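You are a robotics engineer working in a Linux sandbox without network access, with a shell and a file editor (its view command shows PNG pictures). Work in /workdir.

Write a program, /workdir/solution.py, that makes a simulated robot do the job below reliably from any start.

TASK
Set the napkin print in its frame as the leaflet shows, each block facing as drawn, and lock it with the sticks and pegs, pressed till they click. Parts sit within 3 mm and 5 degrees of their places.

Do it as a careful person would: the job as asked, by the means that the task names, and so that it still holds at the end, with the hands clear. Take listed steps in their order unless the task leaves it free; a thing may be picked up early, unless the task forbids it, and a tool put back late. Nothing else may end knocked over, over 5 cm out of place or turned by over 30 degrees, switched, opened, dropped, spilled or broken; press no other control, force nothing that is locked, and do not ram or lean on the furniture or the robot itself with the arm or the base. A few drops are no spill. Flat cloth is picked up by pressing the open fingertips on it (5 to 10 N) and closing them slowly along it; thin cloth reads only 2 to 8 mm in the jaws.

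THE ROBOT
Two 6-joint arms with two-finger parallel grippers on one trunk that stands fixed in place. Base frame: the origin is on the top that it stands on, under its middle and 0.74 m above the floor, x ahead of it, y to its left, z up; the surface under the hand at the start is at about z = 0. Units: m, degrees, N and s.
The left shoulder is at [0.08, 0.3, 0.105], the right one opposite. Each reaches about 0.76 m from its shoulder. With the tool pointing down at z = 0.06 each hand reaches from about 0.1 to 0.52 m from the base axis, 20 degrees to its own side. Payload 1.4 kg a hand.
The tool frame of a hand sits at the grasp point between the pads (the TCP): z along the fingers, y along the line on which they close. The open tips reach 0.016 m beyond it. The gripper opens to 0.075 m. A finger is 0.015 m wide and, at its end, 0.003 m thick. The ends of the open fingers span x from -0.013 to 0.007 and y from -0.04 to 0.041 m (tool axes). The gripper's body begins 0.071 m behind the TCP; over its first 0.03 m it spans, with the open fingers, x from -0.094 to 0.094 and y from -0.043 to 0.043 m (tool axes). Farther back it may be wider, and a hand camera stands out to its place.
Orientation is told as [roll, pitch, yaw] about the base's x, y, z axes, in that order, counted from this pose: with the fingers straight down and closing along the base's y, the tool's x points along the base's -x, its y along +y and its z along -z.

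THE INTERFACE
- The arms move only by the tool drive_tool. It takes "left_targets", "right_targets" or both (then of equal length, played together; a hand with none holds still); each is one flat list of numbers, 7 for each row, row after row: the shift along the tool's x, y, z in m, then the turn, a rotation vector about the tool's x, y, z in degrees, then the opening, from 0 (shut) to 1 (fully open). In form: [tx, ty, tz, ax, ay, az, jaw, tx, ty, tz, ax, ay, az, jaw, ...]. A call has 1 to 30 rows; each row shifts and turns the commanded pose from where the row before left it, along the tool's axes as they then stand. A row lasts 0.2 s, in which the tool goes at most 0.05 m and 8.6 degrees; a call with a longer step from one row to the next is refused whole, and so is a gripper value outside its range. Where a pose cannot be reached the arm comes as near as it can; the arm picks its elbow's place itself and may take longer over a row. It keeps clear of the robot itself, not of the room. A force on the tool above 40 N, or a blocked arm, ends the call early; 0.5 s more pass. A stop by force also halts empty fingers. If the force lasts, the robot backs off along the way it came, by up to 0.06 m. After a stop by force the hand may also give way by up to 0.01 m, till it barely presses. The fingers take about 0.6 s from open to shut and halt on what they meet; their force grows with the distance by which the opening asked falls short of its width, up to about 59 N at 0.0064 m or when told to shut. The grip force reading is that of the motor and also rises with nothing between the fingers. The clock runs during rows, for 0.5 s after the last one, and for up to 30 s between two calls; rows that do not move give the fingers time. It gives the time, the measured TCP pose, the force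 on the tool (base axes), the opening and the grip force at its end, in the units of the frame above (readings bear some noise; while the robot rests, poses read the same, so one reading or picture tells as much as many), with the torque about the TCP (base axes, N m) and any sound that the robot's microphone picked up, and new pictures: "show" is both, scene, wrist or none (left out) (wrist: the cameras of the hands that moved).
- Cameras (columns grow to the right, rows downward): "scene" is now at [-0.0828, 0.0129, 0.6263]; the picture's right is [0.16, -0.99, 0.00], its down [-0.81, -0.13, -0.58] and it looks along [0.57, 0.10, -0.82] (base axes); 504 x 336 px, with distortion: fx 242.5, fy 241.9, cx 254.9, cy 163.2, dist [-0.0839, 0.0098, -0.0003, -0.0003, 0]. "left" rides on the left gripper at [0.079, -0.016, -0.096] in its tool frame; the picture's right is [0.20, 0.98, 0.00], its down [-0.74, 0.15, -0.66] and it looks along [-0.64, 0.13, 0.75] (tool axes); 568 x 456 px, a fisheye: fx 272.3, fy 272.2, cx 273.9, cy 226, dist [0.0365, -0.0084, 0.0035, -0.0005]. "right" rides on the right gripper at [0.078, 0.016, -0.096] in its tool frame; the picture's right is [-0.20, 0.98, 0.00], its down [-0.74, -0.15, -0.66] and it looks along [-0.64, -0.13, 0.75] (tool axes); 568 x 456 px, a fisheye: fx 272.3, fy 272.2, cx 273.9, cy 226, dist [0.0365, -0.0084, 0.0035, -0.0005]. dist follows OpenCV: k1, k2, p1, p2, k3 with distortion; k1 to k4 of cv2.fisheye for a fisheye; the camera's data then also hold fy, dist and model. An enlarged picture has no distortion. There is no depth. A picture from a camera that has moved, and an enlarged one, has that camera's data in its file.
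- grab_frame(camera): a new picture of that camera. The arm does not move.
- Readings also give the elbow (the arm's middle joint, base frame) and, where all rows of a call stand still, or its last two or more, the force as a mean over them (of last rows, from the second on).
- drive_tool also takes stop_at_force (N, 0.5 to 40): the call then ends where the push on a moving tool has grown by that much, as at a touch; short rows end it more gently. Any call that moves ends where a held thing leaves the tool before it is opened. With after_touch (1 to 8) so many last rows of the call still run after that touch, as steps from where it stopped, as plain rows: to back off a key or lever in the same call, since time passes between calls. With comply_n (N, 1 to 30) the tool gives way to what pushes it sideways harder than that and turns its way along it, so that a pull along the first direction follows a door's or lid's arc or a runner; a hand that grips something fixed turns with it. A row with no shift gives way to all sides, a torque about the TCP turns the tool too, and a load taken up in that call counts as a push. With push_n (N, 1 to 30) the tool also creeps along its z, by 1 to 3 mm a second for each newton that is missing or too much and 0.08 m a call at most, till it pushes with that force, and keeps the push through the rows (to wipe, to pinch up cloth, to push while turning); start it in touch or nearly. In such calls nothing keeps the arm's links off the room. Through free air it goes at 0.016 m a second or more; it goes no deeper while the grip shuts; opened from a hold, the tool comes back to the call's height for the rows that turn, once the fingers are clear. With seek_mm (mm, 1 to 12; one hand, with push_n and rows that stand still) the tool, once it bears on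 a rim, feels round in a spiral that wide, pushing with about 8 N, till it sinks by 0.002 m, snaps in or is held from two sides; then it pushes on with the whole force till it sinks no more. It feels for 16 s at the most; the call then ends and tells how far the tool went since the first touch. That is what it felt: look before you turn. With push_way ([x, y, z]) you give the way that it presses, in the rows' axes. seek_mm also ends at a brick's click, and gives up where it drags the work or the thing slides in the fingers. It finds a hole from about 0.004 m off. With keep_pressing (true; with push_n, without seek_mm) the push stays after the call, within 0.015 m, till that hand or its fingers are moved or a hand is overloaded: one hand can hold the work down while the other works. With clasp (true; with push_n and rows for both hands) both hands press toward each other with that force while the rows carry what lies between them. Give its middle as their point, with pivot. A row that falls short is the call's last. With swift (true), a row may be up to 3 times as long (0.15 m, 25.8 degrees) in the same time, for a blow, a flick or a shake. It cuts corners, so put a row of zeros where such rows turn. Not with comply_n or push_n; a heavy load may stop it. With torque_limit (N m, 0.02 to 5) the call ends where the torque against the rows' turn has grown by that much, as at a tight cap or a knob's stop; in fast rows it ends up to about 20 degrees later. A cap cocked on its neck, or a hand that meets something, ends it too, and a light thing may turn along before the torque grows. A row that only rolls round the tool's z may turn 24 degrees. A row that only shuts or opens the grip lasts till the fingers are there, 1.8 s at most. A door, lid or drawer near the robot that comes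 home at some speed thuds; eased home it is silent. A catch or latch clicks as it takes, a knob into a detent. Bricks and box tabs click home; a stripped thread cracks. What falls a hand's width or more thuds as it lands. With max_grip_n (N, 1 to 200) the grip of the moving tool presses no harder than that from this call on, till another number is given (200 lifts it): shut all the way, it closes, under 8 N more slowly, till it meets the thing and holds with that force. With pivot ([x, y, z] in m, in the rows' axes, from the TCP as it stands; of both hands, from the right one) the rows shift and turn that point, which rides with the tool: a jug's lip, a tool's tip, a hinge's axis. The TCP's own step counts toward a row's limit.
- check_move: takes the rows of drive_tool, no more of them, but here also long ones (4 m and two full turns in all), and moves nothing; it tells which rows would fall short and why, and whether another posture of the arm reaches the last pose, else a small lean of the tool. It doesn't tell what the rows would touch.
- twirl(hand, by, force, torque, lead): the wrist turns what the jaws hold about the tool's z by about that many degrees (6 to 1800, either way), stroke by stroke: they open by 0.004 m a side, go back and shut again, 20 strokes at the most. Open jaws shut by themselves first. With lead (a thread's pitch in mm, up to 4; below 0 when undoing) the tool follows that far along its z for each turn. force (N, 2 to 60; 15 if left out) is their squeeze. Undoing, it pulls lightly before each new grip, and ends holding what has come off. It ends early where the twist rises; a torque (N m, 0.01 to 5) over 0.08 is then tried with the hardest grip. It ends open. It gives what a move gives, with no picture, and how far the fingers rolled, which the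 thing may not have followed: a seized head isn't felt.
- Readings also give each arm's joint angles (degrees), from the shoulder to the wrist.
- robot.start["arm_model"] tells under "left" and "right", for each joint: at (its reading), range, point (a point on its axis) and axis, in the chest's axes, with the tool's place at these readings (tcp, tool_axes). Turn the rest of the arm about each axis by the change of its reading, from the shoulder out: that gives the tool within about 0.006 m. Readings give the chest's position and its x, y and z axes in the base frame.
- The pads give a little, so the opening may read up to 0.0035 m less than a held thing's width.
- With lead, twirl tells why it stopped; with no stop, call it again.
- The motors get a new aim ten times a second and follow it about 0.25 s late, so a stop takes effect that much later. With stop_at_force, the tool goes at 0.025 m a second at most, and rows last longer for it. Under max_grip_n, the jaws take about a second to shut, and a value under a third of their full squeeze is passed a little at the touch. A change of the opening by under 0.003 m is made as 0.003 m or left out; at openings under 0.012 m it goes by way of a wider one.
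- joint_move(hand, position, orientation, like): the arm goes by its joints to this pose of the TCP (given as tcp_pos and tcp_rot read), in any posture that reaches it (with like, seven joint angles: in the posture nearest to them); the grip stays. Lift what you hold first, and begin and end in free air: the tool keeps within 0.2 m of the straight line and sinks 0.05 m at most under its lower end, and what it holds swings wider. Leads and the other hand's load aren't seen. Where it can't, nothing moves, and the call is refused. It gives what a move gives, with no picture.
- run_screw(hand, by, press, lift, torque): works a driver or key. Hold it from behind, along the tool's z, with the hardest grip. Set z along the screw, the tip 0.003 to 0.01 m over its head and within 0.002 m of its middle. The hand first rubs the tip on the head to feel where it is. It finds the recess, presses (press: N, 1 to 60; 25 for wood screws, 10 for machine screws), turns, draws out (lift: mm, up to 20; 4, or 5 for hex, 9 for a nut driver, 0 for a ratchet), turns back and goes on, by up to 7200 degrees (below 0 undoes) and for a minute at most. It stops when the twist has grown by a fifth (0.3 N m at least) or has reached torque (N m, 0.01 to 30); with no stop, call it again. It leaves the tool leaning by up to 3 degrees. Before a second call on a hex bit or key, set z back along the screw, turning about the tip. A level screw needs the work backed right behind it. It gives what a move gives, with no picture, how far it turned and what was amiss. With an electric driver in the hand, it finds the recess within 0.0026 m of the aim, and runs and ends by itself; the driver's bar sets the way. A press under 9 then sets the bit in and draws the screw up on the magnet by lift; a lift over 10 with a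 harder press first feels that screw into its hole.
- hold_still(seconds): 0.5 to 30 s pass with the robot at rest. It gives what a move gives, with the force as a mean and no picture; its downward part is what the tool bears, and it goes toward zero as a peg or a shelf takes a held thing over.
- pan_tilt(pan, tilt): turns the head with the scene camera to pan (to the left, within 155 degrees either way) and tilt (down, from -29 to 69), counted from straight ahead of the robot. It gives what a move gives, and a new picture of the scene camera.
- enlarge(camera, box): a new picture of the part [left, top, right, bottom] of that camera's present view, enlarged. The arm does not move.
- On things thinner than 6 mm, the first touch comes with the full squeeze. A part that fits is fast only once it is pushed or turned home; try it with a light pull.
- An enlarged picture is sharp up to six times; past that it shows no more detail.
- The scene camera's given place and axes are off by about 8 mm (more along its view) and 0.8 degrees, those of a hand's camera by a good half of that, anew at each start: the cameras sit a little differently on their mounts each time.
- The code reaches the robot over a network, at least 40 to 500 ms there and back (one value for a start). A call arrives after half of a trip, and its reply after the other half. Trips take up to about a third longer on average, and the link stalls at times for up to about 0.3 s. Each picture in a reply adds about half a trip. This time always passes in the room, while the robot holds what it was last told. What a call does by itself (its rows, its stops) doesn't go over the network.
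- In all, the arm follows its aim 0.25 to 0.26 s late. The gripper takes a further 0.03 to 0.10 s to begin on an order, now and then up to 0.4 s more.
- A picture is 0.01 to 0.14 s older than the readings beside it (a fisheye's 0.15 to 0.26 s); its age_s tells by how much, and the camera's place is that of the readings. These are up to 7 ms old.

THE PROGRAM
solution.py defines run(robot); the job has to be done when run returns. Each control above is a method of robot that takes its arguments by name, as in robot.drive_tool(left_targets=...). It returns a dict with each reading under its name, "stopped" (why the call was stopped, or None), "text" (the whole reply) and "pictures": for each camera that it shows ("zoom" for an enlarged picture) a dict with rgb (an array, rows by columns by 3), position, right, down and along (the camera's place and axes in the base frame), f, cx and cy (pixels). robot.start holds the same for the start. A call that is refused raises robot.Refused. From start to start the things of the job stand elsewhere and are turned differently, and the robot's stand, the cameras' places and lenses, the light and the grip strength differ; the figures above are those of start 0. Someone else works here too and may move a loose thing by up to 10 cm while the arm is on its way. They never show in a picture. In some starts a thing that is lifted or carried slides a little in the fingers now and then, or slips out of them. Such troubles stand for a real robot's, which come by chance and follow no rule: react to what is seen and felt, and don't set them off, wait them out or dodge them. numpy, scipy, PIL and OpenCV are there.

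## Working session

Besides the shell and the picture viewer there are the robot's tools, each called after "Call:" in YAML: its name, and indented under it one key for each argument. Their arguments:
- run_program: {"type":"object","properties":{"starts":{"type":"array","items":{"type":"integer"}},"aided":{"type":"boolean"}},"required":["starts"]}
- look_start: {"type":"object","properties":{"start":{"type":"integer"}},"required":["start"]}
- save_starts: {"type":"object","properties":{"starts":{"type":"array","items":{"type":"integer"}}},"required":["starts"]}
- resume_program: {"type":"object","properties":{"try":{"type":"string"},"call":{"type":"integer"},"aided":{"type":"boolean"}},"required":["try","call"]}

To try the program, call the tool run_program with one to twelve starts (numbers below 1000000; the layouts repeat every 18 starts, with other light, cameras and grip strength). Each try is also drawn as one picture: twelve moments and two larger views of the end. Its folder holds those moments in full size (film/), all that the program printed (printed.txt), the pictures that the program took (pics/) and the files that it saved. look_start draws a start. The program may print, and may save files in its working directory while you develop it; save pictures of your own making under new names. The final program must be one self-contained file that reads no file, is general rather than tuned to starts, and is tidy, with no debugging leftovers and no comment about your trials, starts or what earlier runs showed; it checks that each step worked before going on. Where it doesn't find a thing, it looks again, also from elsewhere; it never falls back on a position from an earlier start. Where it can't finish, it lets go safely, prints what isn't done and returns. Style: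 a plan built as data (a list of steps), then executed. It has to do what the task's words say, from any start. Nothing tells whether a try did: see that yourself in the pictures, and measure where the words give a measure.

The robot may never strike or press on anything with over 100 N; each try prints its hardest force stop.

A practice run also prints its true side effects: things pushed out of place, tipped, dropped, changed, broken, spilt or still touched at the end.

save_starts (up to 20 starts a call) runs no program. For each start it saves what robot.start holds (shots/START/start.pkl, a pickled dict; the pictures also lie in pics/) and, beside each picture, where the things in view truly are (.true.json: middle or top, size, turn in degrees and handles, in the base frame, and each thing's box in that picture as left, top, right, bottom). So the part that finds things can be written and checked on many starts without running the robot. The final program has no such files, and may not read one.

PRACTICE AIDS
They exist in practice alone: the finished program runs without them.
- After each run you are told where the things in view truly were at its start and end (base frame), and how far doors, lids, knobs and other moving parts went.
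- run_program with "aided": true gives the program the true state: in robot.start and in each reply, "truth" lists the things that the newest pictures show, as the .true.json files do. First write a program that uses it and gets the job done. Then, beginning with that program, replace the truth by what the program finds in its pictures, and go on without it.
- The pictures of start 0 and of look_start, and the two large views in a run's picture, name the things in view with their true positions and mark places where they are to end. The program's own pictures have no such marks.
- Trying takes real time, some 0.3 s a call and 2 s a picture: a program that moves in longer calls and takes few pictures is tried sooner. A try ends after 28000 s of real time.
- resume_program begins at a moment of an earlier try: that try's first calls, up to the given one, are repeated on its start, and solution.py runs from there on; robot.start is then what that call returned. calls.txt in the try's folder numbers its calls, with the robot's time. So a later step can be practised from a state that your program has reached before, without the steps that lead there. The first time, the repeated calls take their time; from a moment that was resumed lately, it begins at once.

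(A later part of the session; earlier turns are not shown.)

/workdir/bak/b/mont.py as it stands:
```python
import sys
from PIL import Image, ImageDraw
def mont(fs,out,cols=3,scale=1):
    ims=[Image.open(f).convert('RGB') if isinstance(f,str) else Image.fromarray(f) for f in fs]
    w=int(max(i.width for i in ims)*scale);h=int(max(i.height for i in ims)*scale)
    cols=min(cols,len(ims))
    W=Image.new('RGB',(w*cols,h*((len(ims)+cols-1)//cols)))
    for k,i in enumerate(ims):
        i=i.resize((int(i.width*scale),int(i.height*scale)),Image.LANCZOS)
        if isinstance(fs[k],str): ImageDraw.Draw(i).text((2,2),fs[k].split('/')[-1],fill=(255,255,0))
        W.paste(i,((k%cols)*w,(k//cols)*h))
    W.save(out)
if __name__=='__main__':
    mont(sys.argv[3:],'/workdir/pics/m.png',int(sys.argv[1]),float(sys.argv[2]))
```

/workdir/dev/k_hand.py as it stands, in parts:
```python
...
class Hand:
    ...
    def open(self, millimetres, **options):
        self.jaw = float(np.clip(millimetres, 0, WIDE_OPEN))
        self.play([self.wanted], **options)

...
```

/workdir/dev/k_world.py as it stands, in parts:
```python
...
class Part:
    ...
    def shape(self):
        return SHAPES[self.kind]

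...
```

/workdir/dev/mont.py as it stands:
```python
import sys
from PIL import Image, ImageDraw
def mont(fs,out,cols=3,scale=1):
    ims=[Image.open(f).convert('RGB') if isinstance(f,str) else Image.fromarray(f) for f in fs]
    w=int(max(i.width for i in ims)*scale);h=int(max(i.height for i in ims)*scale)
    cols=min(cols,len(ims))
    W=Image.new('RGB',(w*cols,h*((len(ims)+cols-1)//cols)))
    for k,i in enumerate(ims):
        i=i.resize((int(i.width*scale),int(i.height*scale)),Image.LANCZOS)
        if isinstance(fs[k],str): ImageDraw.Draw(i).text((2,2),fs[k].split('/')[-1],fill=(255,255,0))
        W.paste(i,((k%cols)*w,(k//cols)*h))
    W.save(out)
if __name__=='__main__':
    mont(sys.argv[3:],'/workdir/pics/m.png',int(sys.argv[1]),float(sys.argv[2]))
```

```bash
cd /workdir; for s in 242 246 249; do grep -n -B9 -A8 "settle off" runs/041_start$s/log.txt | cut -c1-230; echo; done;  grep -n -B8 -A12 "STOP" runs/041_start246/log.txt | cut -c1-200
```

```text
389-      height over 6.6 [-0.9  7.5]
390-      bear [ -0.  -0. -12.] tip off [ 1.2 -1.3 -1. ] force [ 0.1  0.8 11.7]  [-51.5  19.2  31.1] 66.4
391-      bear [-0. -0. -2.] tip off [ 0.9 -0.9  1.3] force [-2.9 -1.7 -1.2]  [-52.   19.6  33.4] 68.6
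392-      height over 7.0 [-0.2  6.6]
393-    sight 0.43 0.82 [ 1.2 -1.4  0.  -0.4  0.1  0. ] v084
394-      bear [ -0.  -0. -12.] tip off [ 1.8 -2.4 -1.4] force [-2.8 -2.5 10.4]  [-50.   10.6  31.1] 66.4
395-      bear [ -0.  -0. -12.] tip off [ 3.1 -1.5 -1.3] force [-1.9 -0.9 10.8]  [-50.9  11.4  31.2] 66.5
396-      bear [ -0.  -0. -12.] tip off [ 2.1 -2.  -1.2] force [-0.8  1.  11.2]  [-50.8   8.9  31.3] 66.6
397-      bear [ -0.  -0. -12.] tip off [ 1.3 -2.7 -0.9] force [ 1.5  2.4 11.6]  [-51.7  12.1  31.6] 66.9
398:   settle off 755 [-1.8 -3.9 -0.9 -0.8  0.5 -0.1] q [ 55.6  25.6  89.3  69.5  45.  -92.8] want [ 55.7  25.7  88.9  68.9  44.9 -92.9] time: 1465.5 left_tcp_pos: [-0.004, 0.6143, 0.133] left_tcp_rot: [4.3, -1.7, 98.9] left_force
399-   !! fetch Trouble('something is in the way of the right hand')
400-      lag [3.9 0.4]
401-      lag [6.4 0.3]
402-    anchor right 763 [ 1.4 -2.   5.9 -0.1 -0.2  0.1] -> [ 1.6 -0.2 -0.4  0.3 -0.2  0.1]
403-    anchor right 765 [ 1.6 -0.1 -0.5  0.4 -0.2  0.1] -> [ 1.6 -0.1 -0.5  0.4 -0.2  0.1]
404-SURVEY 778 missing {} placed 11 v085
405-FETCH near peg call 778 t 1487.4 cpu 159
406-  pick peg right cost 4.6 at [ 188.6 -115.6   17. ] lean 35 45 tip 16.5 to [-51.8  13.   26.4] final

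283-  pick long stick right cost 3.2 at [450.1 -50.2  17.9] lean 0 0 tip 13.4 to [-48.8   0.   18.9] final
284-      lag [1.6 0.3]
285-      glance r 512 0.79 [ 1.4 -0.7  0.9  0.1 -0.2 -0.2]
286-    examine long stick 0.75 [-0.4  0.3  0.1 -0.1  0.   0.2]  v071
287-      glance r 514 0.76 [-0.   1.   0.1 -0.  -0.1  0.1]
288-    examine long stick 0.92 [ 0.1 -0.4 -0.1 -0.1  0.1  0.1]  v072
289-      lag [0.5 0.4]
290-      glance r 522 0.67 [-0.1 -0.   0.5  0.  -0.  -0. ]
291-    grip 0.73 [  0.4  -1.   -9.3   1.5 -11.9  -0.7] w 9.0 v073
292:   settle off 527 [-0.5 -3.  12.1 -0.3 -0.3  0.3] q [ 59.9  32.5  84.9  82.1  97.2 -27.2] want [ 59.9  33.8  85.5  80.   96.7 -27.1] time: 1161.2 left_tcp_pos: [-0.0051, 0.6328, 0.1343] left_tcp_rot: [-0.6, -4.3, 98.4] left_fo
293-   !! fetch Trouble('something is in the way of the right hand')
294-      lag [2.9 0.5]
295-      STOP 530 stopped in row 4 (right hand): the held thing left the tool; the commanded pose is now the measured one
296-   !! play Trouble('the right arm was stopped: stopped in row 4 (right hand): the held thing left the tool; the commanded pose is now the measured one')
297-      lag [4.1 0.2]
298-    anchor right 534 [-0.6  4.6  0.1  0.1  0.1  0. ] -> [-0.2  1.2  1.  -0.1  0.1  0.1]
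299-SURVEY 543 missing {} placed 10 v074
300-FETCH long stick call 543 t 1183.1 cpu 86

299-      bear [-0. -0. -2.] tip off [-0.4  0.3  1.2] force [-0.4 -0.5  1. ]  [-55.6  22.   34.9] 69.8
300-      height over 8.5 [-3.9  8.9]
301-    sight 0.58 0.78 [ 2.2 -0.2  0.  -1.1 -0.7  0. ] v076
302-      bear [ -0.  -0. -12.] tip off [ 0.7 -1.  -2. ] force [-1.  -0.6 10.8]  [-51.1  11.9  30.6] 66.9
303-      bear [ -0.  -0. -12.] tip off [-0.1 -0.4 -2.3] force [-1.5 -1.5 10.2]  [-54.1  12.5  30.2] 66.6
304-      bear [ -0.  -0. -12.] tip off [ 1.4 -0.5 -2.3] force [-0.5 -0.2 12.7]  [-51.5  10.3  30.2] 66.6
305-      bear [ -0.  -0. -12.] tip off [ 1.   0.2 -2.6] force [-0.4 -1.6 12.4]  [-51.8  15.1  30. ] 66.4
306-      bear [ -0.  -0. -12.] tip off [ 0.1 -1.1 -2.6] force [-2.4 -2.2 12.1]  [-49.3  11.7  29.9] 66.3
307-      bear [ -0.  -0. -12.] tip off [ 1.  -1.  -2.5] force [-1.  -2.2 12.2]  [-49.6   9.8  30.1] 66.5
308:   settle off 625 [ 0.8  3.3  3.4  1.  -0.4  0.2] q [ 54.5  30.6  81.4  54.6  41.5 -71.6] want [ 54.4  30.7  81.7  55.   41.7 -71.5] time: 1240.3 left_tcp_pos: [0.0146, 0.6116, 0.1312] left_tcp_rot: [2.0, -0.2, 100.6] left_for
309-   !! fetch Trouble('something is in the way of the right hand')
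310-      lag [3.5 0.4]
311-      lag [7.  0.6]
312-    anchor right 631 [-4.9  3.5  3.6 -0.4  0.3 -0.4] -> [-1.3  1.1  1.3 -0.3  0.1 -0.1]
313-    anchor right 633 [-1.4  1.3  1.1 -0.2  0.  -0.1] -> [-1.4  1.3  1.1 -0.2  0.  -0.1]
314-SURVEY 642 missing {} placed 11 v077
315-FETCH near peg call 642 t 1258.5 cpu 76
316-  pick peg right cost 4.8 at [ 284.8 -256.5   17. ] lean 35 45 tip 16.5 to [-51.8  13.   26.4] final

287-      glance r 514 0.76 [-0.   1.   0.1 -0.  -0.1  0.1]
288-    examine long stick 0.92 [ 0.1 -0.4 -0.1 -0.1  0.1  0.1]  v072
289-      lag [0.5 0.4]
290-      glance r 522 0.67 [-0.1 -0.   0.5  0.  -0.  -0. ]
291-    grip 0.73 [  0.4  -1.   -9.3   1.5 -11.9  -0.7] w 9.0 v073
292-   settle off 527 [-0.5 -3.  12.1 -0.3 -0.3  0.3] q [ 59.9  32.5  84.9  82.1  97.2 -27.2] want [ 59.9  33.8  85.5  80.   96.7 -27.1] time: 1161.2 left_tcp_pos: [-0.0051, 0.6328, 0.1343] left_tcp_r
293-   !! fetch Trouble('something is in the way of the right hand')
294-      lag [2.9 0.5]
295:      STOP 530 stopped in row 4 (right hand): the held thing left the tool; the commanded pose is now the measured one
296-   !! play Trouble('the right arm was stopped: stopped in row 4 (right hand): the held thing left the tool; the commanded pose is now the measured one')
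297-      lag [4.1 0.2]
298-    anchor right 534 [-0.6  4.6  0.1  0.1  0.1  0. ] -> [-0.2  1.2  1.  -0.1  0.1  0.1]
299-SURVEY 543 missing {} placed 10 v074
300-FETCH long stick call 543 t 1183.1 cpu 86
301-  pick long stick left cost 10.0 at [474.6 -37.3  13.3] lean 12 71 tip 17.8 to [ -44.  -240.    10.2] stage
302-      lag [4.4 0.8]
303-      glance l 550 0.86 [ 0.7  0.7  0.8 -0.  -0.1  0. ]
304-    examine long stick 0.89 [ 1.  -0.5 -0.7  2.5 -3.  -0.8]  v075
305-      glance l 558 0.78 [ 0.3  0.8 -0.1  0.   0.   0.1]
306-    examine long stick 0.87 [ 0.5 -0.1 -1.   3.2 -3.7 -0.4]  v076
307-FETCH long stick call 558 t 1234.0 cpu 88
308-  pick long stick right cost 9.5 at [476.1 -37.8  11.6] lean 5 70 tip 13.2 to [  35.  -344.    10.2] stage
309-      lag [3.5 0.9]
310-      lag [3.7 0.5]
311-      glance r 568 0.77 [ 1.4 -1.3  1.2  0.  -0.2 -0.1]
312-    examine long stick 0.92 [-1.3  2.9 -0.9 -2.8  2.9  0.1]  v077
313-      glance r 571 0.61 [ 0.6 -0.2  1.   0.1 -0.2 -0. ]
314-    examine long stick 0.92 [-0.9  0.7 -0.9 -1.7  1.   0.2]  v078
315-      NEW 582 the right upper arm leant on something, up to 6 N 
316:      STOP 582 stopped in row 18 (right hand): the held thing left the tool; the commanded pose is now the measured one
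317-   !! play Trouble('the right arm was stopped: stopped in row 18 (right hand): the held thing left the tool; the commanded pose is now the measured one')
318-   !! fetch Trouble('the right arm was stopped: stopped in row 18 (right hand): the held thing left the tool; the commanded pose is now the measured one')
319-      lag [3.2 0.4]
320-    anchor right 586 [-1.3  0.7 -2.7  0.1 -0.2  0. ] -> [-0.5 -0.  -0.5  0.1 -0.2  0. ]
321-SURVEY 595 missing {'long stick': 1} placed 10 v079
322-FETCH long stick call 595 t 1310.5 cpu 104
323-SURVEY 604 missing {'long stick': 1} placed 10 v080
324-SURVEY 621 missing {'long stick': 1} placed 10 v081
325-SURVEY 638 missing {'long stick': 1} placed 10 v082
326-    chose right look [ 474.2 -533.3   76. ] z [ 19.8  16.6 -96.6] y [ 64.3 -76.6   0. ] -3.9
327-      lag [1.9 0.3]
328-      glance r 643 0.81 [-0.1 -2.8  0.5 -0.2 -0.1 -0.3]
--
370-    examine peg 0.83 [-0.4  6.6 -0.   0.  -0.   0.7]  v094
371-FETCH near peg call 710 t 1559.8 cpu 163
372-  pick peg right cost 4.0 at [ 270.9 -418.7   16.9] lean 35 45 tip 16.4 to [-51.8  13.   26.4] final
373-      lag [1.9 0.1]
374-      glance r 715 0.67 [-0.1  0.3 -0.1  0.1  0.  -0.1]
375-    examine peg 0.83 [ 0.1  0.1  0.   0.  -0.   0.1]  v095
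376-      glance r 718 0.58 [ 0.4  1.5 -0.1  0.2  0.   0.1]
377-    examine peg 0.83 [-0.1 -0.4 -0.  -0.   0.   0. ]  v096
378:      STOP 722 stopped in row 9 (right hand): the held thing left the tool; the commanded pose is now the measured one
379-   !! play Trouble('the right arm was stopped: stopped in row 9 (right hand): the held thing left the tool; the commanded pose is now the measured one')
380-   !! fetch Trouble('the right arm was stopped: stopped in row 9 (right hand): the held thing left the tool; the commanded pose is now the measured one')
381-      lag [2.8 0.1]
382-    anchor right 726 [-0.  -1.6 -1.9  0.1 -0.2 -0.1] -> [ 1.3 -1.  -1.5  0.2 -0.2  0.1]
383-SURVEY 735 missing {} placed 11 v097
384-FETCH near peg call 735 t 1588.6 cpu 172
385-  pick peg right cost 5.9 at [ 256.2 -455.    13.7] lean 10 10 tip 6.9 to [ -40.  -165.     8.3] stage
386-      lag [1.8 0.4]
387-      glance r 741 0.0 [0. 0. 0. 0. 0. 0.]
388-    examine peg 0.82 [ 1.5  4.1 -0.6 -0.5  0.2 -0.9]  v098
389-      glance r 745 0.0 [0. 0. 0. 0. 0. 0.]
390-    examine peg 0.82 [-0.4  0.7 -0.7  0.6 -0.3 -0.2]  v099
```

```bash
cd /workdir; sed -n '326,369p' runs/041_start246/log.txt | cut -c1-180; grep -n -B14 -A14 "STOP" runs/041_start238/log.txt | cut -c1-200; grep -n -B6 -A6 "flower is not" runs/041_start238/log.txt | cut -c1-200 | head -30; python dev/mont.py 3 0.55 runs/041_start246/v07{2,3,7,8}.jpg runs/041_start238/v07{2,4}.jpg
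```

```text
    chose right look [ 474.2 -533.3   76. ] z [ 19.8  16.6 -96.6] y [ 64.3 -76.6   0. ] -3.9
      lag [1.9 0.3]
      glance r 643 0.81 [-0.1 -2.8  0.5 -0.2 -0.1 -0.3]
SURVEY 643 missing {} placed 10 v083
FETCH long stick call 643 t 1416.7 cpu 158
  pick long stick right cost 9.5 at [ 140.  -461.5    5. ] lean 0 70 tip 3.0 to [  35.  -344.    10.2] stage
      lag [1.4 0.1]
      glance r 649 0.0 [0. 0. 0. 0. 0. 0.]
    examine long stick 0.9 [-0.5  2.   0.1  0.  -0.  -0.1]  v084
      glance r 651 0.0 [0. 0. 0. 0. 0. 0.]
    examine long stick 0.94 [-0.3 -0.  -0.1  0.   0.   0. ]  v085
      lag [2.2 0.2]
      glance r 656 0.9 [-1.3 -1.7 -1.9 -0.2  0.3 -0.4]
    grip 0.93 [-1.8 -0.2  1.4  1.   0.8  0.5] w 16.9 v086
      glance r 662 0.73 [-1.1 -1.3 -1.  -0.2  0.2 -0.3]
    examine long stick 0.8 [ -2.3   0.8  -0.3  -2.  180.    0.1]  v087
FETCH long stick call 662 t 1456.3 cpu 161
  pick long stick right cost 3.2 at [ 331.3 -389.2   17.7] lean 0 0 tip 13.2 to [-48.8   0.   18.9] final
      lag [1.6 0.3]
      glance r 668 0.85 [ 0.4  0.2  0.6 -0.  -0.1  0.1]
    examine long stick 0.88 [-3.8  1.6  0.2 -0.1  0.1 -0.1]  v088
      glance r 671 0.9 [ 0.4 -0.5 -0.1 -0.1 -0.1 -0. ]
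    examine long stick 0.85 [ 0.1 -0.1 -0.1  0.  -0.   0.1]  v089
      lag [2.9 0.2]
      glance r 679 0.63 [-0.8  0.3  0.5  0.   0.   0.1]
    grip 0.67 [-0.3  0.   0.   0.2 -0.1 -0.2] w 9.0 v090
      glance r 685 0.68 [ 1.2 -0.9 -0.   0.   0.  -0.2]
    grip 0.75 [ 0.3  0.  -0.6 -0.  -1.6 -0.2] w 9.0 v091
      height over 1.7 [1.6 0. ]
      glance r 689 0.79 [-1.   0.5  0.   0.   0.1  0.2]
    examine long stick 0.76 [-0.7 -1.  -0.   0.  -0.  -0.6]  v092
    misfit long stick [-8.4 -1.  -0.   0.3]
PUSH long stick (np.int64(0),) call 689
    chose right push the long stick [233.7 -35.5  30.4] z [ 20.8   0.3 -97.8] y [-97.8  -1.5 -20.8] 0.7
      lag [1.3 0.4]
      glance r 694 0.77 [-1.2 -0.1  0.2 -0.   0.2  0.2]
      bear [5.  0.1 0. ] tip off [ 3.3 -0.3  1.5] force [-5.3 -1.6 -0.8]   48.5
      glance r 703 0.75 [ 0.  -0.8  0.2 -0.1  0.1 -0. ]
    examine long stick 0.92 [ 0.7  0.7 -0.   0.  -0.1 -0.2]  v093
    misfit long stick [ 0.7 -0.3 -0.   0.2]
FETCH near peg call 703 t 1544.8 cpu 162
  pick peg right cost 3.8 at [ 271.3 -425.3   17. ] lean 35 45 tip 16.5 to [-51.8  13.   26.4] final
      lag [1.7 0.3]
      glance r 710 0.69 [ 0.3  2.5 -0.1  0.5  0.1  0.1]
357-      glance l 656 0.79 [ 0.1  0.9 -0.   0.1 -0.2  0. ]
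358-    grip 0.88 [0.8 0.1 0.4 0.2 2.1 0.2] w 19.3 v086
359-    sight 0.64 0.79 [ 0.2  0.9  2.3  1.  -0.8 -0. ] v087
360-      height over 7.5 [-1.5  4.7]
361-      bear [ -0.  -0. -12.] tip off [-0.7  0.5 -1.6] force [-1.4 -1.1 11.4]  [-54.   18.2  31.4] 64.1
362-      bear [-0. -0. -2.] tip off [-0.5 -0.5  0.9] force [-0.2  0.1  1.8]  [-53.7  17.1  33.9] 66.4
363-      height over 7.5 [-1.9  4.1]
364-    sight 0.77 0.75 [0.1 1.4 0.  3.4 1.  0. ] v088
365-      bear [ -0.  -0. -12.] tip off [-0.6 -0.1 -4.7] force [ 2.2 -0.2  9.7]  [-52.5  13.1  27.8] 60.8
366-      bear [ -0.  -0. -10.] tip off [-0.5 -1.4 -0.2] force [ 0.8  0.9 12.6]  [-52.4  11.4  27.8] 60.5
367-      bear [ -0.  -0. -15.] tip off [-1.2 -1.  -1.1] force [ 0.4 -0.5 15.1]  [-52.9  12.7  26.5] 59.3
368-      bear [ -0.  -0. -20.] tip off [-2.1 -0.6 -2.9] force [-1.4 -2.4 19.9]  [-53.3  13.4  23.5] 56.3
369-      bear [ -0.  -0. -24.] tip off [-5.  -0.3 -2. ] force [-3.6  0.2 29.1]  [-55.6  13.5  21.4] 54.3
370-      bear [ -0.  -0. -28.] tip off [-6.2  0.9 -0.9] force [-7.3 -1.4 37. ]  [-54.9  14.6  20.6] 53.6
371:      STOP 682 stopped in row 3 (left hand): the force on the tool passed its limit at 44 N (the readings are from after the stop); the commanded pose is now the measured one
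372-   !! play Trouble('the left arm was stopped: stopped in row 3 (left hand): the force on the tool passed its limit at 44 N (the readings are from after the stop); the commanded pose is now the mea
373-   !! bear Trouble('the left arm was stopped: stopped in row 3 (left hand): the force on the tool passed its limit at 44 N (the readings are from after the stop); the commanded pose is now the mea
374-   !! fetch Trouble('the left arm was stopped: stopped in row 3 (left hand): the force on the tool passed its limit at 44 N (the readings are from after the stop); the commanded pose is now the me
375-      lag [37.   4.2]
376-    anchor left 685 [  0.4   6.8 -36.4   3.9   1.3   0.8] -> [  0.2   2.6 -10.5   1.4   0.8   0.3]
377-      lag [1.1 0.4]
378-    anchor left 691 [-1.5 -0.4  0.5 -0.1 -0.   0.3] -> [-0.8 -0.2  0.5 -0.1 -0.1  0.2]
379-SURVEY 704 missing {} placed 11 v089
380-FETCH near peg call 704 t 1290.5 cpu 132
381-  pick peg left cost 4.8 at [ 323.5 -217.3   17. ] lean 50 30 tip 17.2 to [-51.8  13.   26.4] final
382-      lag [3.2 0.3]
383-      glance l 711 0.0 [0. 0. 0. 0. 0. 0.]
384-    examine peg 0.74 [ 1.3 -2.6 -0.1 -0.  -0.   4.5]  v090
385-      glance l 715 0.0 [0. 0. 0. 0. 0. 0.]
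101-    misfit left border [ 0.3 -0.5 -0.   0.2]
102-FETCH flower call 174 t 312.4 cpu 49
103-  pick flower left cost 3.2 at [242.4 -99.7  20.6] lean 0 0 tip 16.1 to [ 5.5 13.3 21.5] final
104-      lag [1.3 0.3]
105-      glance l 180 0.72 [ 0.9 -1.5  0.7 -0.3 -0.5  0.1]
106-    examine flower 0.34 [0. 0. 0. 0. 0. 0.]  v023
107:   !! pick Trouble('the flower is not where it was')
108:   !! fetch Trouble('the flower is not where it was')
109-      lag [2.7 0.2]
110-    anchor left 185 [-1.6 -1.   1.2  0.  -0.1 -0.2] -> [-0.7 -0.7  1.3  0.  -0.1 -0.2]
111-SURVEY 198 missing {} placed 4 v024
112-FETCH flower call 198 t 331.9 cpu 65
113-  pick flower left cost 3.2 at [284.8 -21.5  20.6] lean 0 0 tip 16.1 to [ 5.5 13.3 21.5] final
114-      lag [4.  0.1]
```

View /workdir/pics/m.png

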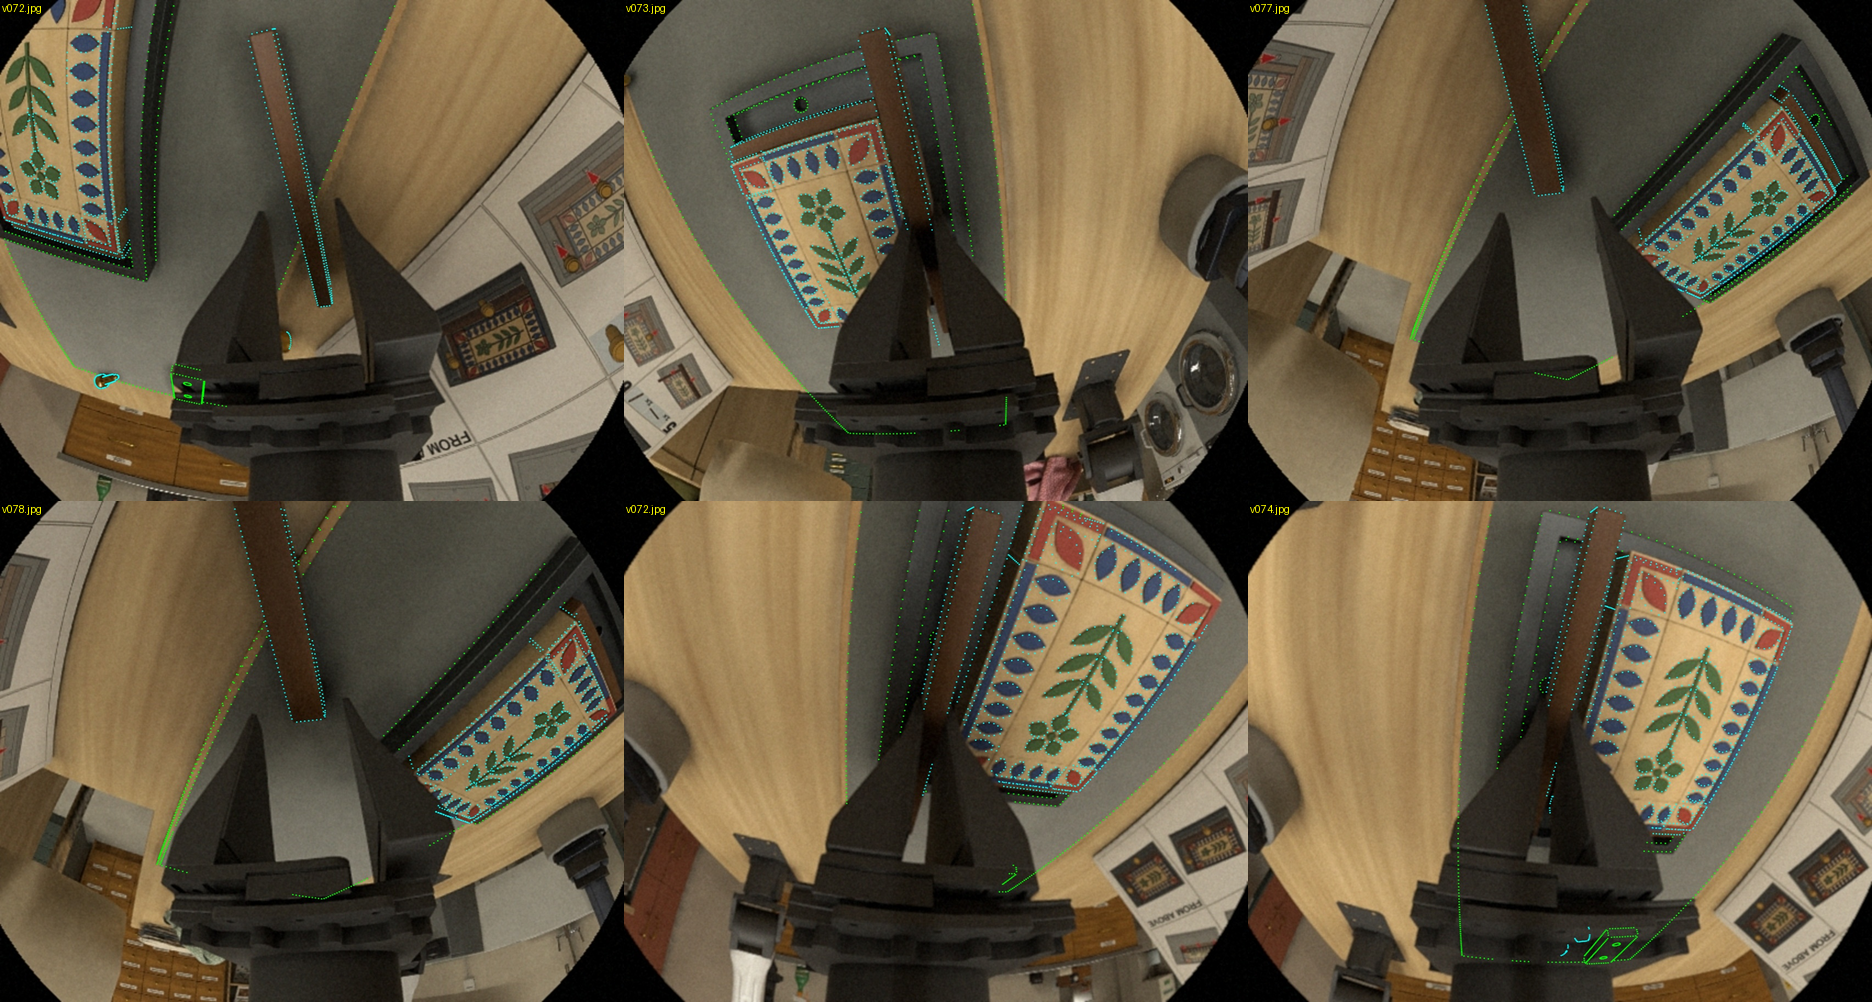

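```bash
cd /workdir; sed -n '672,693p' runs/041_start238/calls.txt | cut -c1-220; echo; grep -h "height over" runs/02[59]_*/log.txt runs/036_*/log.txt runs/04[01]_*/log.txt | awk '$3<5.5' | tr '\n' ';' | cut -c1-1500; echo; python - <<'EOF'
import glob,re,numpy as np
for f in sorted(glob.glob('/workdir/runs/0[234]*/log.txt')):
    kind=None
    for l in open(f):
        m=re.match(r'  pick (.*?) (left|right)',l)
        if m: kind=m[1]
        m=re.match(r'    grip ([\d.]+) \[(.*)\] w (\S+) (\S+)',l)
        if m:
            d=np.array(m[2].split(),float)
            if np.abs(d[:3]).max()>2.6 or np.abs(d[3:5]).max()>4.5: print(f[14:-8],kind,m[1],d,m[3],m[4])
EOF
```

```text
672 1243.9 s drive_tool
673 1246.1 s drive_tool
674 1248.3 s drive_tool
675 1249.6 s drive_tool
676 1254.8 s drive_tool
677 1256.4 s drive_tool
678 1258.6 s drive_tool
679 1261.0 s drive_tool
680 1263.3 s drive_tool
681 1265.5 s drive_tool
682 1266.5 s drive_tool
683 1267.4 s drive_tool
684 1274.0 s drive_tool
685 1274.9 s joint_move
686 1276.3 s drive_tool
687 1277.4 s drive_tool
688 1284.1 s drive_tool
689 1288.8 s drive_tool
690 1289.7 s drive_tool
691 1290.5 s joint_move
692 1291.6 s pan_tilt
693 1291.8 s enlarge

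      height over 1.0 [ 2.3 -0.3];      height over -0.4 [ 1.4 -1.1];      height over 0.1 [1.1 0. ];      height over 1.3 [-0.4  0.4];      height over -1.8 [-0.  -0.4];      height over -0.9 [ 1.8 -0.2];      height over -0.8 [-0.  -0.4];      height over -1.4 [ 0.8 -1.5];      height over 2.3 [ 0.  -0.4];      height over 4.6 [-0.2 -0.2];      height over 0.9 [2.1 0.1];      height over 1.2 [ 1.  -0.4];      height over 1.7 [1.6 0. ];      height over 0.3 [ 2.2 -1.2];

025_start181 peg 0.81 [-0.1 -0.1  2.9  0.1 -0.7 -0.1] 19.4 v083
025_start181 peg 0.6 [-4.2  0.2  1.5  0.  -0.3  0. ] 19.7 v090
025_start183 short stick 0.94 [-0.9  0.2  3.  -0.1 -4.7  0.3] 16.9 v079
025_start185 long stick 0.57 [-0.5 -0.2 -1.9  0.6  6.5 -0.3] 9.1 v072
029_start206 corner 0.82 [ 0.8 -0.1 -1.4 -0.1 -4.8 -0.1] 22.6 v036
029_start208 long stick 0.62 [-0.2 -0.4 -1.3  0.5  7.9 -1.2] 9.0 v085
035_start206 long stick 0.64 [-0.9  0.9 -1.4 -0.1  8.   0. ] 9.0 v024
036_start218 long stick 0.97 [-4.4  1.5 14.3 -0.5 -6.9  0.7] 16.9 v081
036_start219 corner 0.81 [ 0.9 -0.   3.7 -0.  11.3 -0.2] 22.6 v063
036_start223 short stick 0.73 [-3.8 -0.1 -2.2 -0.3  1.7  0.3] 8.8 v082
041_start235 short stick 0.64 [ 0.2 -0.5 -3.1  0.4 -2.  -0. ] 9.0 v066
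041_start237 short stick 0.94 [-0.2  0.5  2.8 -0.6 -3.5  0.5] 16.8 v070
041_start238 corner 0.85 [-0.5 -0.  -2.7 -0.1  3.4 -0. ] 22.7 v039
041_start242 corner 0.81 [-0.4 -0.2  0.3  0.  -6.5 -0. ] 22.3 v052
041_start242 long stick 0.58 [-0.3  0.4 -2.8 -0.1  3.1  1.1] 9.0 v072
041_start246 long stick 0.73 [  0.4  -1.   -9.3   1.5 -11.9  -0.7] 9.0 v073
041_start246 peg 0.82 [-6.  -0.2 -1.1 -0.1  1.5 -0.3] 10.4 v109
041_start249 long stick 0.73 [ 0.1  0.   2.7 -1.3 -4.6  0.3] 8.9 v069
```

```bash
cd /workdir; python dev/mont.py 3 0.55 runs/041_start238/v08{6,7,8}.jpg; ls runs/041_start238/film; python - <<'EOF'
import cv2
im=cv2.imread('/workdir/runs/041_start238/v089.jpg');m=cv2.imread('/workdir/pics/m.png');h,w=im.shape[:2]
c=im[int(h*.2):int(h*.75),int(w*.3):int(w*.75)];c=cv2.resize(c,None,fx=m.shape[1]/c.shape[1]*.8,fy=m.shape[1]/c.shape[1]*.8)
import numpy as np
o=np.zeros((m.shape[0]+c.shape[0],m.shape[1],3),np.uint8);o[:m.shape[0]]=m;o[m.shape[0]:,:c.shape[1]]=c;cv2.imwrite('/workdir/pics/m.png',o)
EOF
```

```text
00_0s.png
01_77s.png
02_124s.png
03_207s.png
04_289s.png
05_442s.png
06_614s.png
07_854s.png
08_997s.png
09_1176s.png
10_1361s.png
11_1551s.png
```

View /workdir/pics/m.png

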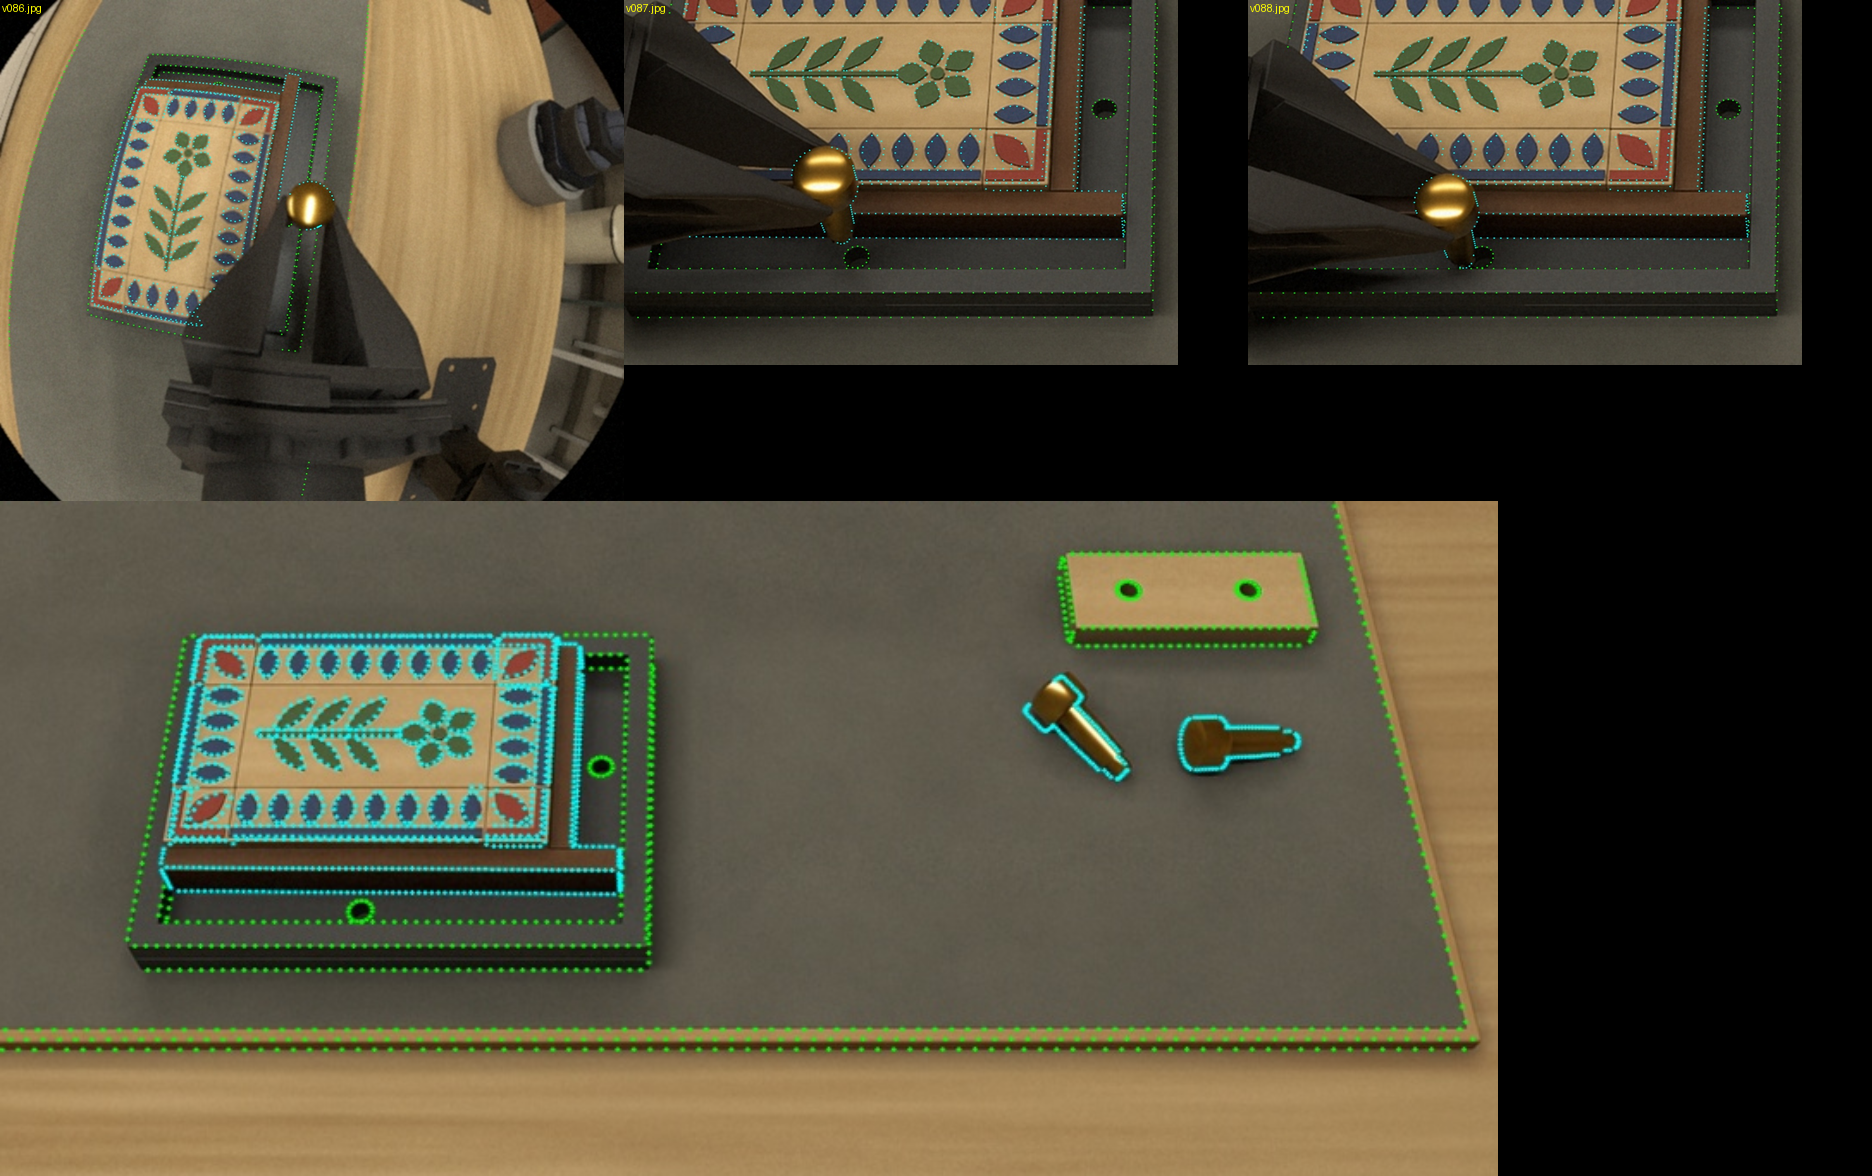

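```bash
cd /workdir; python - <<'EOF'
import glob,re,numpy as np
for f in sorted(glob.glob('/workdir/runs/029*/log.txt')+glob.glob('/workdir/runs/036*/log.txt')+glob.glob('/workdir/runs/04[01]*/log.txt')):
    out=None
    for l in open(f):
        m=re.match(r'  pick peg (left|right).*lean (\d+) (\d+).*to \[(.*)\] final',l)
        if m:
            if out: print(out)
            out=f"{f[14:-8]} {m[1][0]} lean {m[3]} {'near' if float(m[4].split()[0])<0 else 'right'}: "
        m=re.match(r'    grip .* w (\S+)',l)
        if m and out: out+=f'w{m[1]} '
        m=re.match(r'      bear \[(.*?)\] tip off \[(.*?)\] force \[(.*?)\] (.*?) ?\[(.*?)\]',l)
        if m and out:
            F=-float(m[1].split()[2])
            if F==12: out+='.'
            elif F>2: out+=f" {F:.0f}:{float(m[5].split()[2]):.1f}/{float(m[3].split()[2]):.0f}{'!' if 'snap' in m[4] else ''}"
        if out and re.match(r'   !! fetch',l): out+=l[18:60].strip()
    if out: print(out)
EOF
```

```text
029_start208 r lean 45 near: w19.5 .. 10:27.5/10 15:25.8/16 20:20.7/20!e('something is in the way of the right haw19.5 
029_start208 r lean 45 right: w19.5 .. 10:28.9/10 15:27.3/15 20:23.4/20!
029_start213 r lean 45 near: w19.6 e('something is in the way of the right ha
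029_start213 l lean 30 near: e('something is in the way of the left han
029_start213 r lean 45 near: w19.3 .. 10:28.6/9 15:26.4/16 20:20.8/20!
029_start213 r lean 60 right: e('something is in the way of the right haw19.6 
029_start213 r lean 60 right: w19.6 .. 10:27.7/9 15:25.9/16 20:21.0/21!
036_start218 r lean 45 near: w19.6 .. 10:27.2/10 15:23.3/16!
036_start218 l lean 30 right: 
036_start218 r lean 60 right: 
036_start218 l lean 30 right: 
036_start218 r lean 60 right: 
036_start218 l lean 30 right: 
036_start218 r lean 60 right: 
036_start218 l lean 30 right: 
036_start218 r lean 60 right: 
036_start218 l lean 30 right: 
036_start218 r lean 60 right: 
036_start218 l lean 30 right: 
036_start218 r lean 60 right: 
036_start218 l lean 30 right: 
036_start218 r lean 60 right: 
036_start218 l lean 30 right: 
036_start218 r lean 60 right: 
036_start218 l lean 30 right: 
036_start218 r lean 60 right: 
036_start218 l lean 30 right: 
036_start218 r lean 60 right: 
036_start218 l lean 30 right: 
036_start218 r lean 60 right: 
036_start218 r lean 60 right: w19.5 ..
036_start223 r lean 30 near: w19.2 ....w19.6 
036_start223 r lean 45 right: w19.6 ... 10:28.0/10 15:26.1/15 20:22.4/21!
041_start237 r lean 30 near: w19.2 ... 10:27.9/9 15:25.8/15 20:21.5/20!
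041_start237 r lean 45 right: w19.6 ..... 10:27.0/9 15:25.2/16 20:21.1/20!
041_start238 l lean 45 near: w19.3 .. 10:27.8/13 15:26.5/15 20:23.5/20 24:21.4/29 28:20.6/37e('the left arm was stopped: stopped in ro
041_start238 l lean 30 near: 
041_start238 r lean 60 near: 
041_start238 r lean 60 near: w19.5 .. 10:27.0/12 15:24.3/16 20:15.7/20!
041_start238 r lean 60 right: w19.5 .. 10:24.9/10!
041_start242 r lean 45 near: w19.5 .....e('something is in the way of the right ha
041_start242 r lean 45 near: w19.5 .. 10:28.8/10 15:27.3/16 20:22.8/20!
041_start242 r lean 45 right: w19.5 ... 10:27.1/11 15:22.9/15!
041_start246 r lean 45 near: 
041_start246 r lean 45 near: e('the right arm was stopped: stopped in rw19.4 
041_start246 r lean 45 near: w19.4 .. 10:29.0/10 15:27.9/17 20:24.2/20!w10.4 
041_start246 r lean 45 right: w19.8 .. 10:25.3/11!
041_start249 r lean 45 near: w19.5 .......e('something is in the way of the right ha
041_start249 r lean 45 near: w19.3 .. 10:28.2/10 15:25.9/16 20:21.4/20!
041_start249 r lean 60 right: w19.6 .. 10:27.3/10 15:22.6/16!
```

```bash
cd /workdir; python - <<'EOF'
import glob,re,numpy as np
for f in sorted(glob.glob('/workdir/runs/02[59]*/log.txt')+glob.glob('/workdir/runs/03[56]*/log.txt')+glob.glob('/workdir/runs/04[01]*/log.txt')):
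    on=False
    for l in open(f):
        m=re.match(r'  pick (.*?) (left|right).*lean (\d+) (\d+) tip (\S+).*(final|stage)',l)
        if m: on='stick' in m[1] and m[6]=='final';head=f'\n{f[14:-8]} {m[1]} {m[2]} lean {m[3]} tip {m[5]}'
        m=re.match(r'    grip ([\d.]+) \[(.*)\] w (\S+) (\S+)',l)
        if m and on:
            d=np.array(m[2].split(),float);print(head,f'| {m[1]} x{d[0]} z{d[2]} r{d[4]} {m[4]}',end='');head=''
        if on and 'height over' in l: print(' h',l.split()[2],end='')
EOF
```

```text
025_start181 short stick right lean 7 tip 13.3 | 0.45 x0.7 z-1.0 r2.7 v066 | 0.54 x-0.5 z-0.7 r-1.2 v067
025_start181 long stick left lean 15 tip 16.6 | 0.62 x0.5 z1.5 r0.8 v073 | 0.66 x-0.0 z-1.1 r0.7 v074 h 1.0
025_start183 short stick left lean 0 tip 13.1 | 0.48 x0.0 z-2.1 r-1.0 v097 | 0.8 x-1.5 z-0.1 r-3.7 v098
025_start183 long stick left lean 0 tip 13.4 | 0.66 x-0.1 z2.4 r-3.1 v103 | 0.81 x0.0 z0.5 r0.9 v104 h -0.4
025_start185 short stick right lean 0 tip 16.0 | 0.8 x0.4 z-0.4 r-1.3 v066 | 0.81 x-0.2 z0.1 r-0.4 v067
025_start185 long stick left lean 0 tip 13.4 | 0.57 x-0.5 z-1.9 r6.5 v072 | 0.51 x0.3 z0.3 r-2.0 v073 h 0.1
029_start200 short stick right lean 0 tip 16.0 | 0.8 x-0.3 z0.1 r-0.5 v074 | 0.85 x-0.2 z-1.1 r-1.6 v075
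029_start208 short stick right lean 12 tip 13.4 | 0.78 x0.0 z-0.6 r-1.3 v076 | 0.78 x-0.3 z0.4 r-0.7 v077
029_start208 long stick left lean 15 tip 17.9 | 0.62 x-0.2 z-1.3 r7.9 v085
029_start208 long stick right lean 15 tip 17.2 | 0.5 x-0.4 z1.2 r0.5 v089 | 0.63 x0.0 z-0.3 r0.0 v090 h 1.3
029_start213 short stick right lean 3 tip 15.2 | 0.82 x-0.3 z0.1 r-1.0 v065 | 0.79 x0.1 z-0.7 r0.9 v066
029_start213 long stick left lean 7 tip 18.0 | 0.84 x-0.4 z1.7 r-1.3 v071 | 0.86 x-0.0 z0.1 r0.0 v072 h -1.8
035_start206 short stick right lean 15 tip 16.0 | 0.95 x0.0 z-1.4 r-0.5 v018 | 0.98 x0.1 z0.5 r-1.5 v019
035_start206 long stick left lean 6 tip 16.2 | 0.64 x-0.9 z-1.4 r8.0 v024 | 0.5 x0.3 z2.1 r-2.3 v025 h -1.3
036_start218 short stick right lean 0 tip 16.0 | 0.78 x0.2 z-0.8 r-0.7 v070 | 0.83 x-0.2 z0.2 r-0.5 v071
036_start218 long stick left lean 0 tip 15.9 | 0.76 x0.3 z-1.0 r0.3 v086 | 0.75 x-0.1 z2.6 r-2.0 v087 h -0.9
036_start223 short stick right lean 9 tip 9.6 | 0.73 x-3.8 z-2.2 r1.7 v082 | 0.68 x-1.3 z0.7 r-2.9 v083
036_start223 long stick left lean 0 tip 16.0 | 0.51 x-0.6 z0.4 r0.2 v088 | 0.64 x-0.1 z-1.1 r0.3 v089 h -0.8
040_start220 short stick right lean 10 tip 14.6 | 0.8 x1.8 z-0.4 r-1.1 v009 | 0.77 x-0.0 z-0.6 r1.1 v010
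041_start235 short stick right lean 7 tip 10.9 | 0.48 x0.5 z-0.8 r2.6 v065 | 0.64 x0.2 z-3.1 r-2.0 v066
041_start237 short stick left lean 0 tip 16.2 | 0.68 x-0.1 z0.6 r-0.1 v074 | 0.79 x-0.2 z0.3 r-0.5 v075
041_start237 long stick left lean 0 tip 15.9 | 0.8 x0.3 z2.3 r-1.6 v080 | 0.83 x-0.2 z0.0 r0.1 v081 h -1.4
041_start238 short stick right lean 11 tip 12.3 | 0.76 x-0.3 z-0.8 r-1.3 v063 | 0.8 x0.0 z-0.4 r-0.7 v064
041_start238 long stick left lean 0 tip 13.4 | 0.49 x-0.4 z0.6 r-0.3 v071 | 0.64 x0.5 z-1.1 r-1.3 v072 h 2.3 | 0.67 x0.2 z-0.1 r-1.4 v073 | 0.72 x0.2 z1.1 r-1.6 v074 h 4.6
041_start238 long stick right lean 15 tip 13.6 | 0.57 x-0.3 z0.8 r0.3 v080 | 0.53 x0.4 z-0.3 r0.7 v081 h 0.9
041_start242 short stick right lean 15 tip 16.0 | 0.69 x0.2 z-0.6 r0.4 v066 | 0.91 x0.3 z0.4 r-1.7 v067
041_start242 long stick left lean 0 tip 15.9 | 0.58 x-0.3 z-2.8 r3.1 v072 | 0.51 x-0.1 z2.0 r-4.3 v073 h 1.2
041_start246 short stick right lean 0 tip 7.0 | 0.79 x0.1 z-1.6 r-0.9 v067 | 0.83 x-0.3 z0.7 r-0.3 v068
041_start246 long stick right lean 0 tip 13.4 | 0.73 x0.4 z-9.3 r-11.9 v073
041_start246 long stick right lean 0 tip 13.2 | 0.67 x-0.3 z0.0 r-0.1 v090 | 0.75 x0.3 z-0.6 r-1.6 v091 h 1.7
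041_start249 short stick left lean 0 tip 13.7 | 0.55 x-0.3 z0.4 r-0.6 v062 | 0.75 x-0.2 z0.0 r-0.7 v063
041_start249 long stick left lean 0 tip 16.0 | 0.65 x-0.6 z-1.8 r3.8 v068 | 0.73 x0.1 z2.7 r-4.6 v069 h 0.3
```

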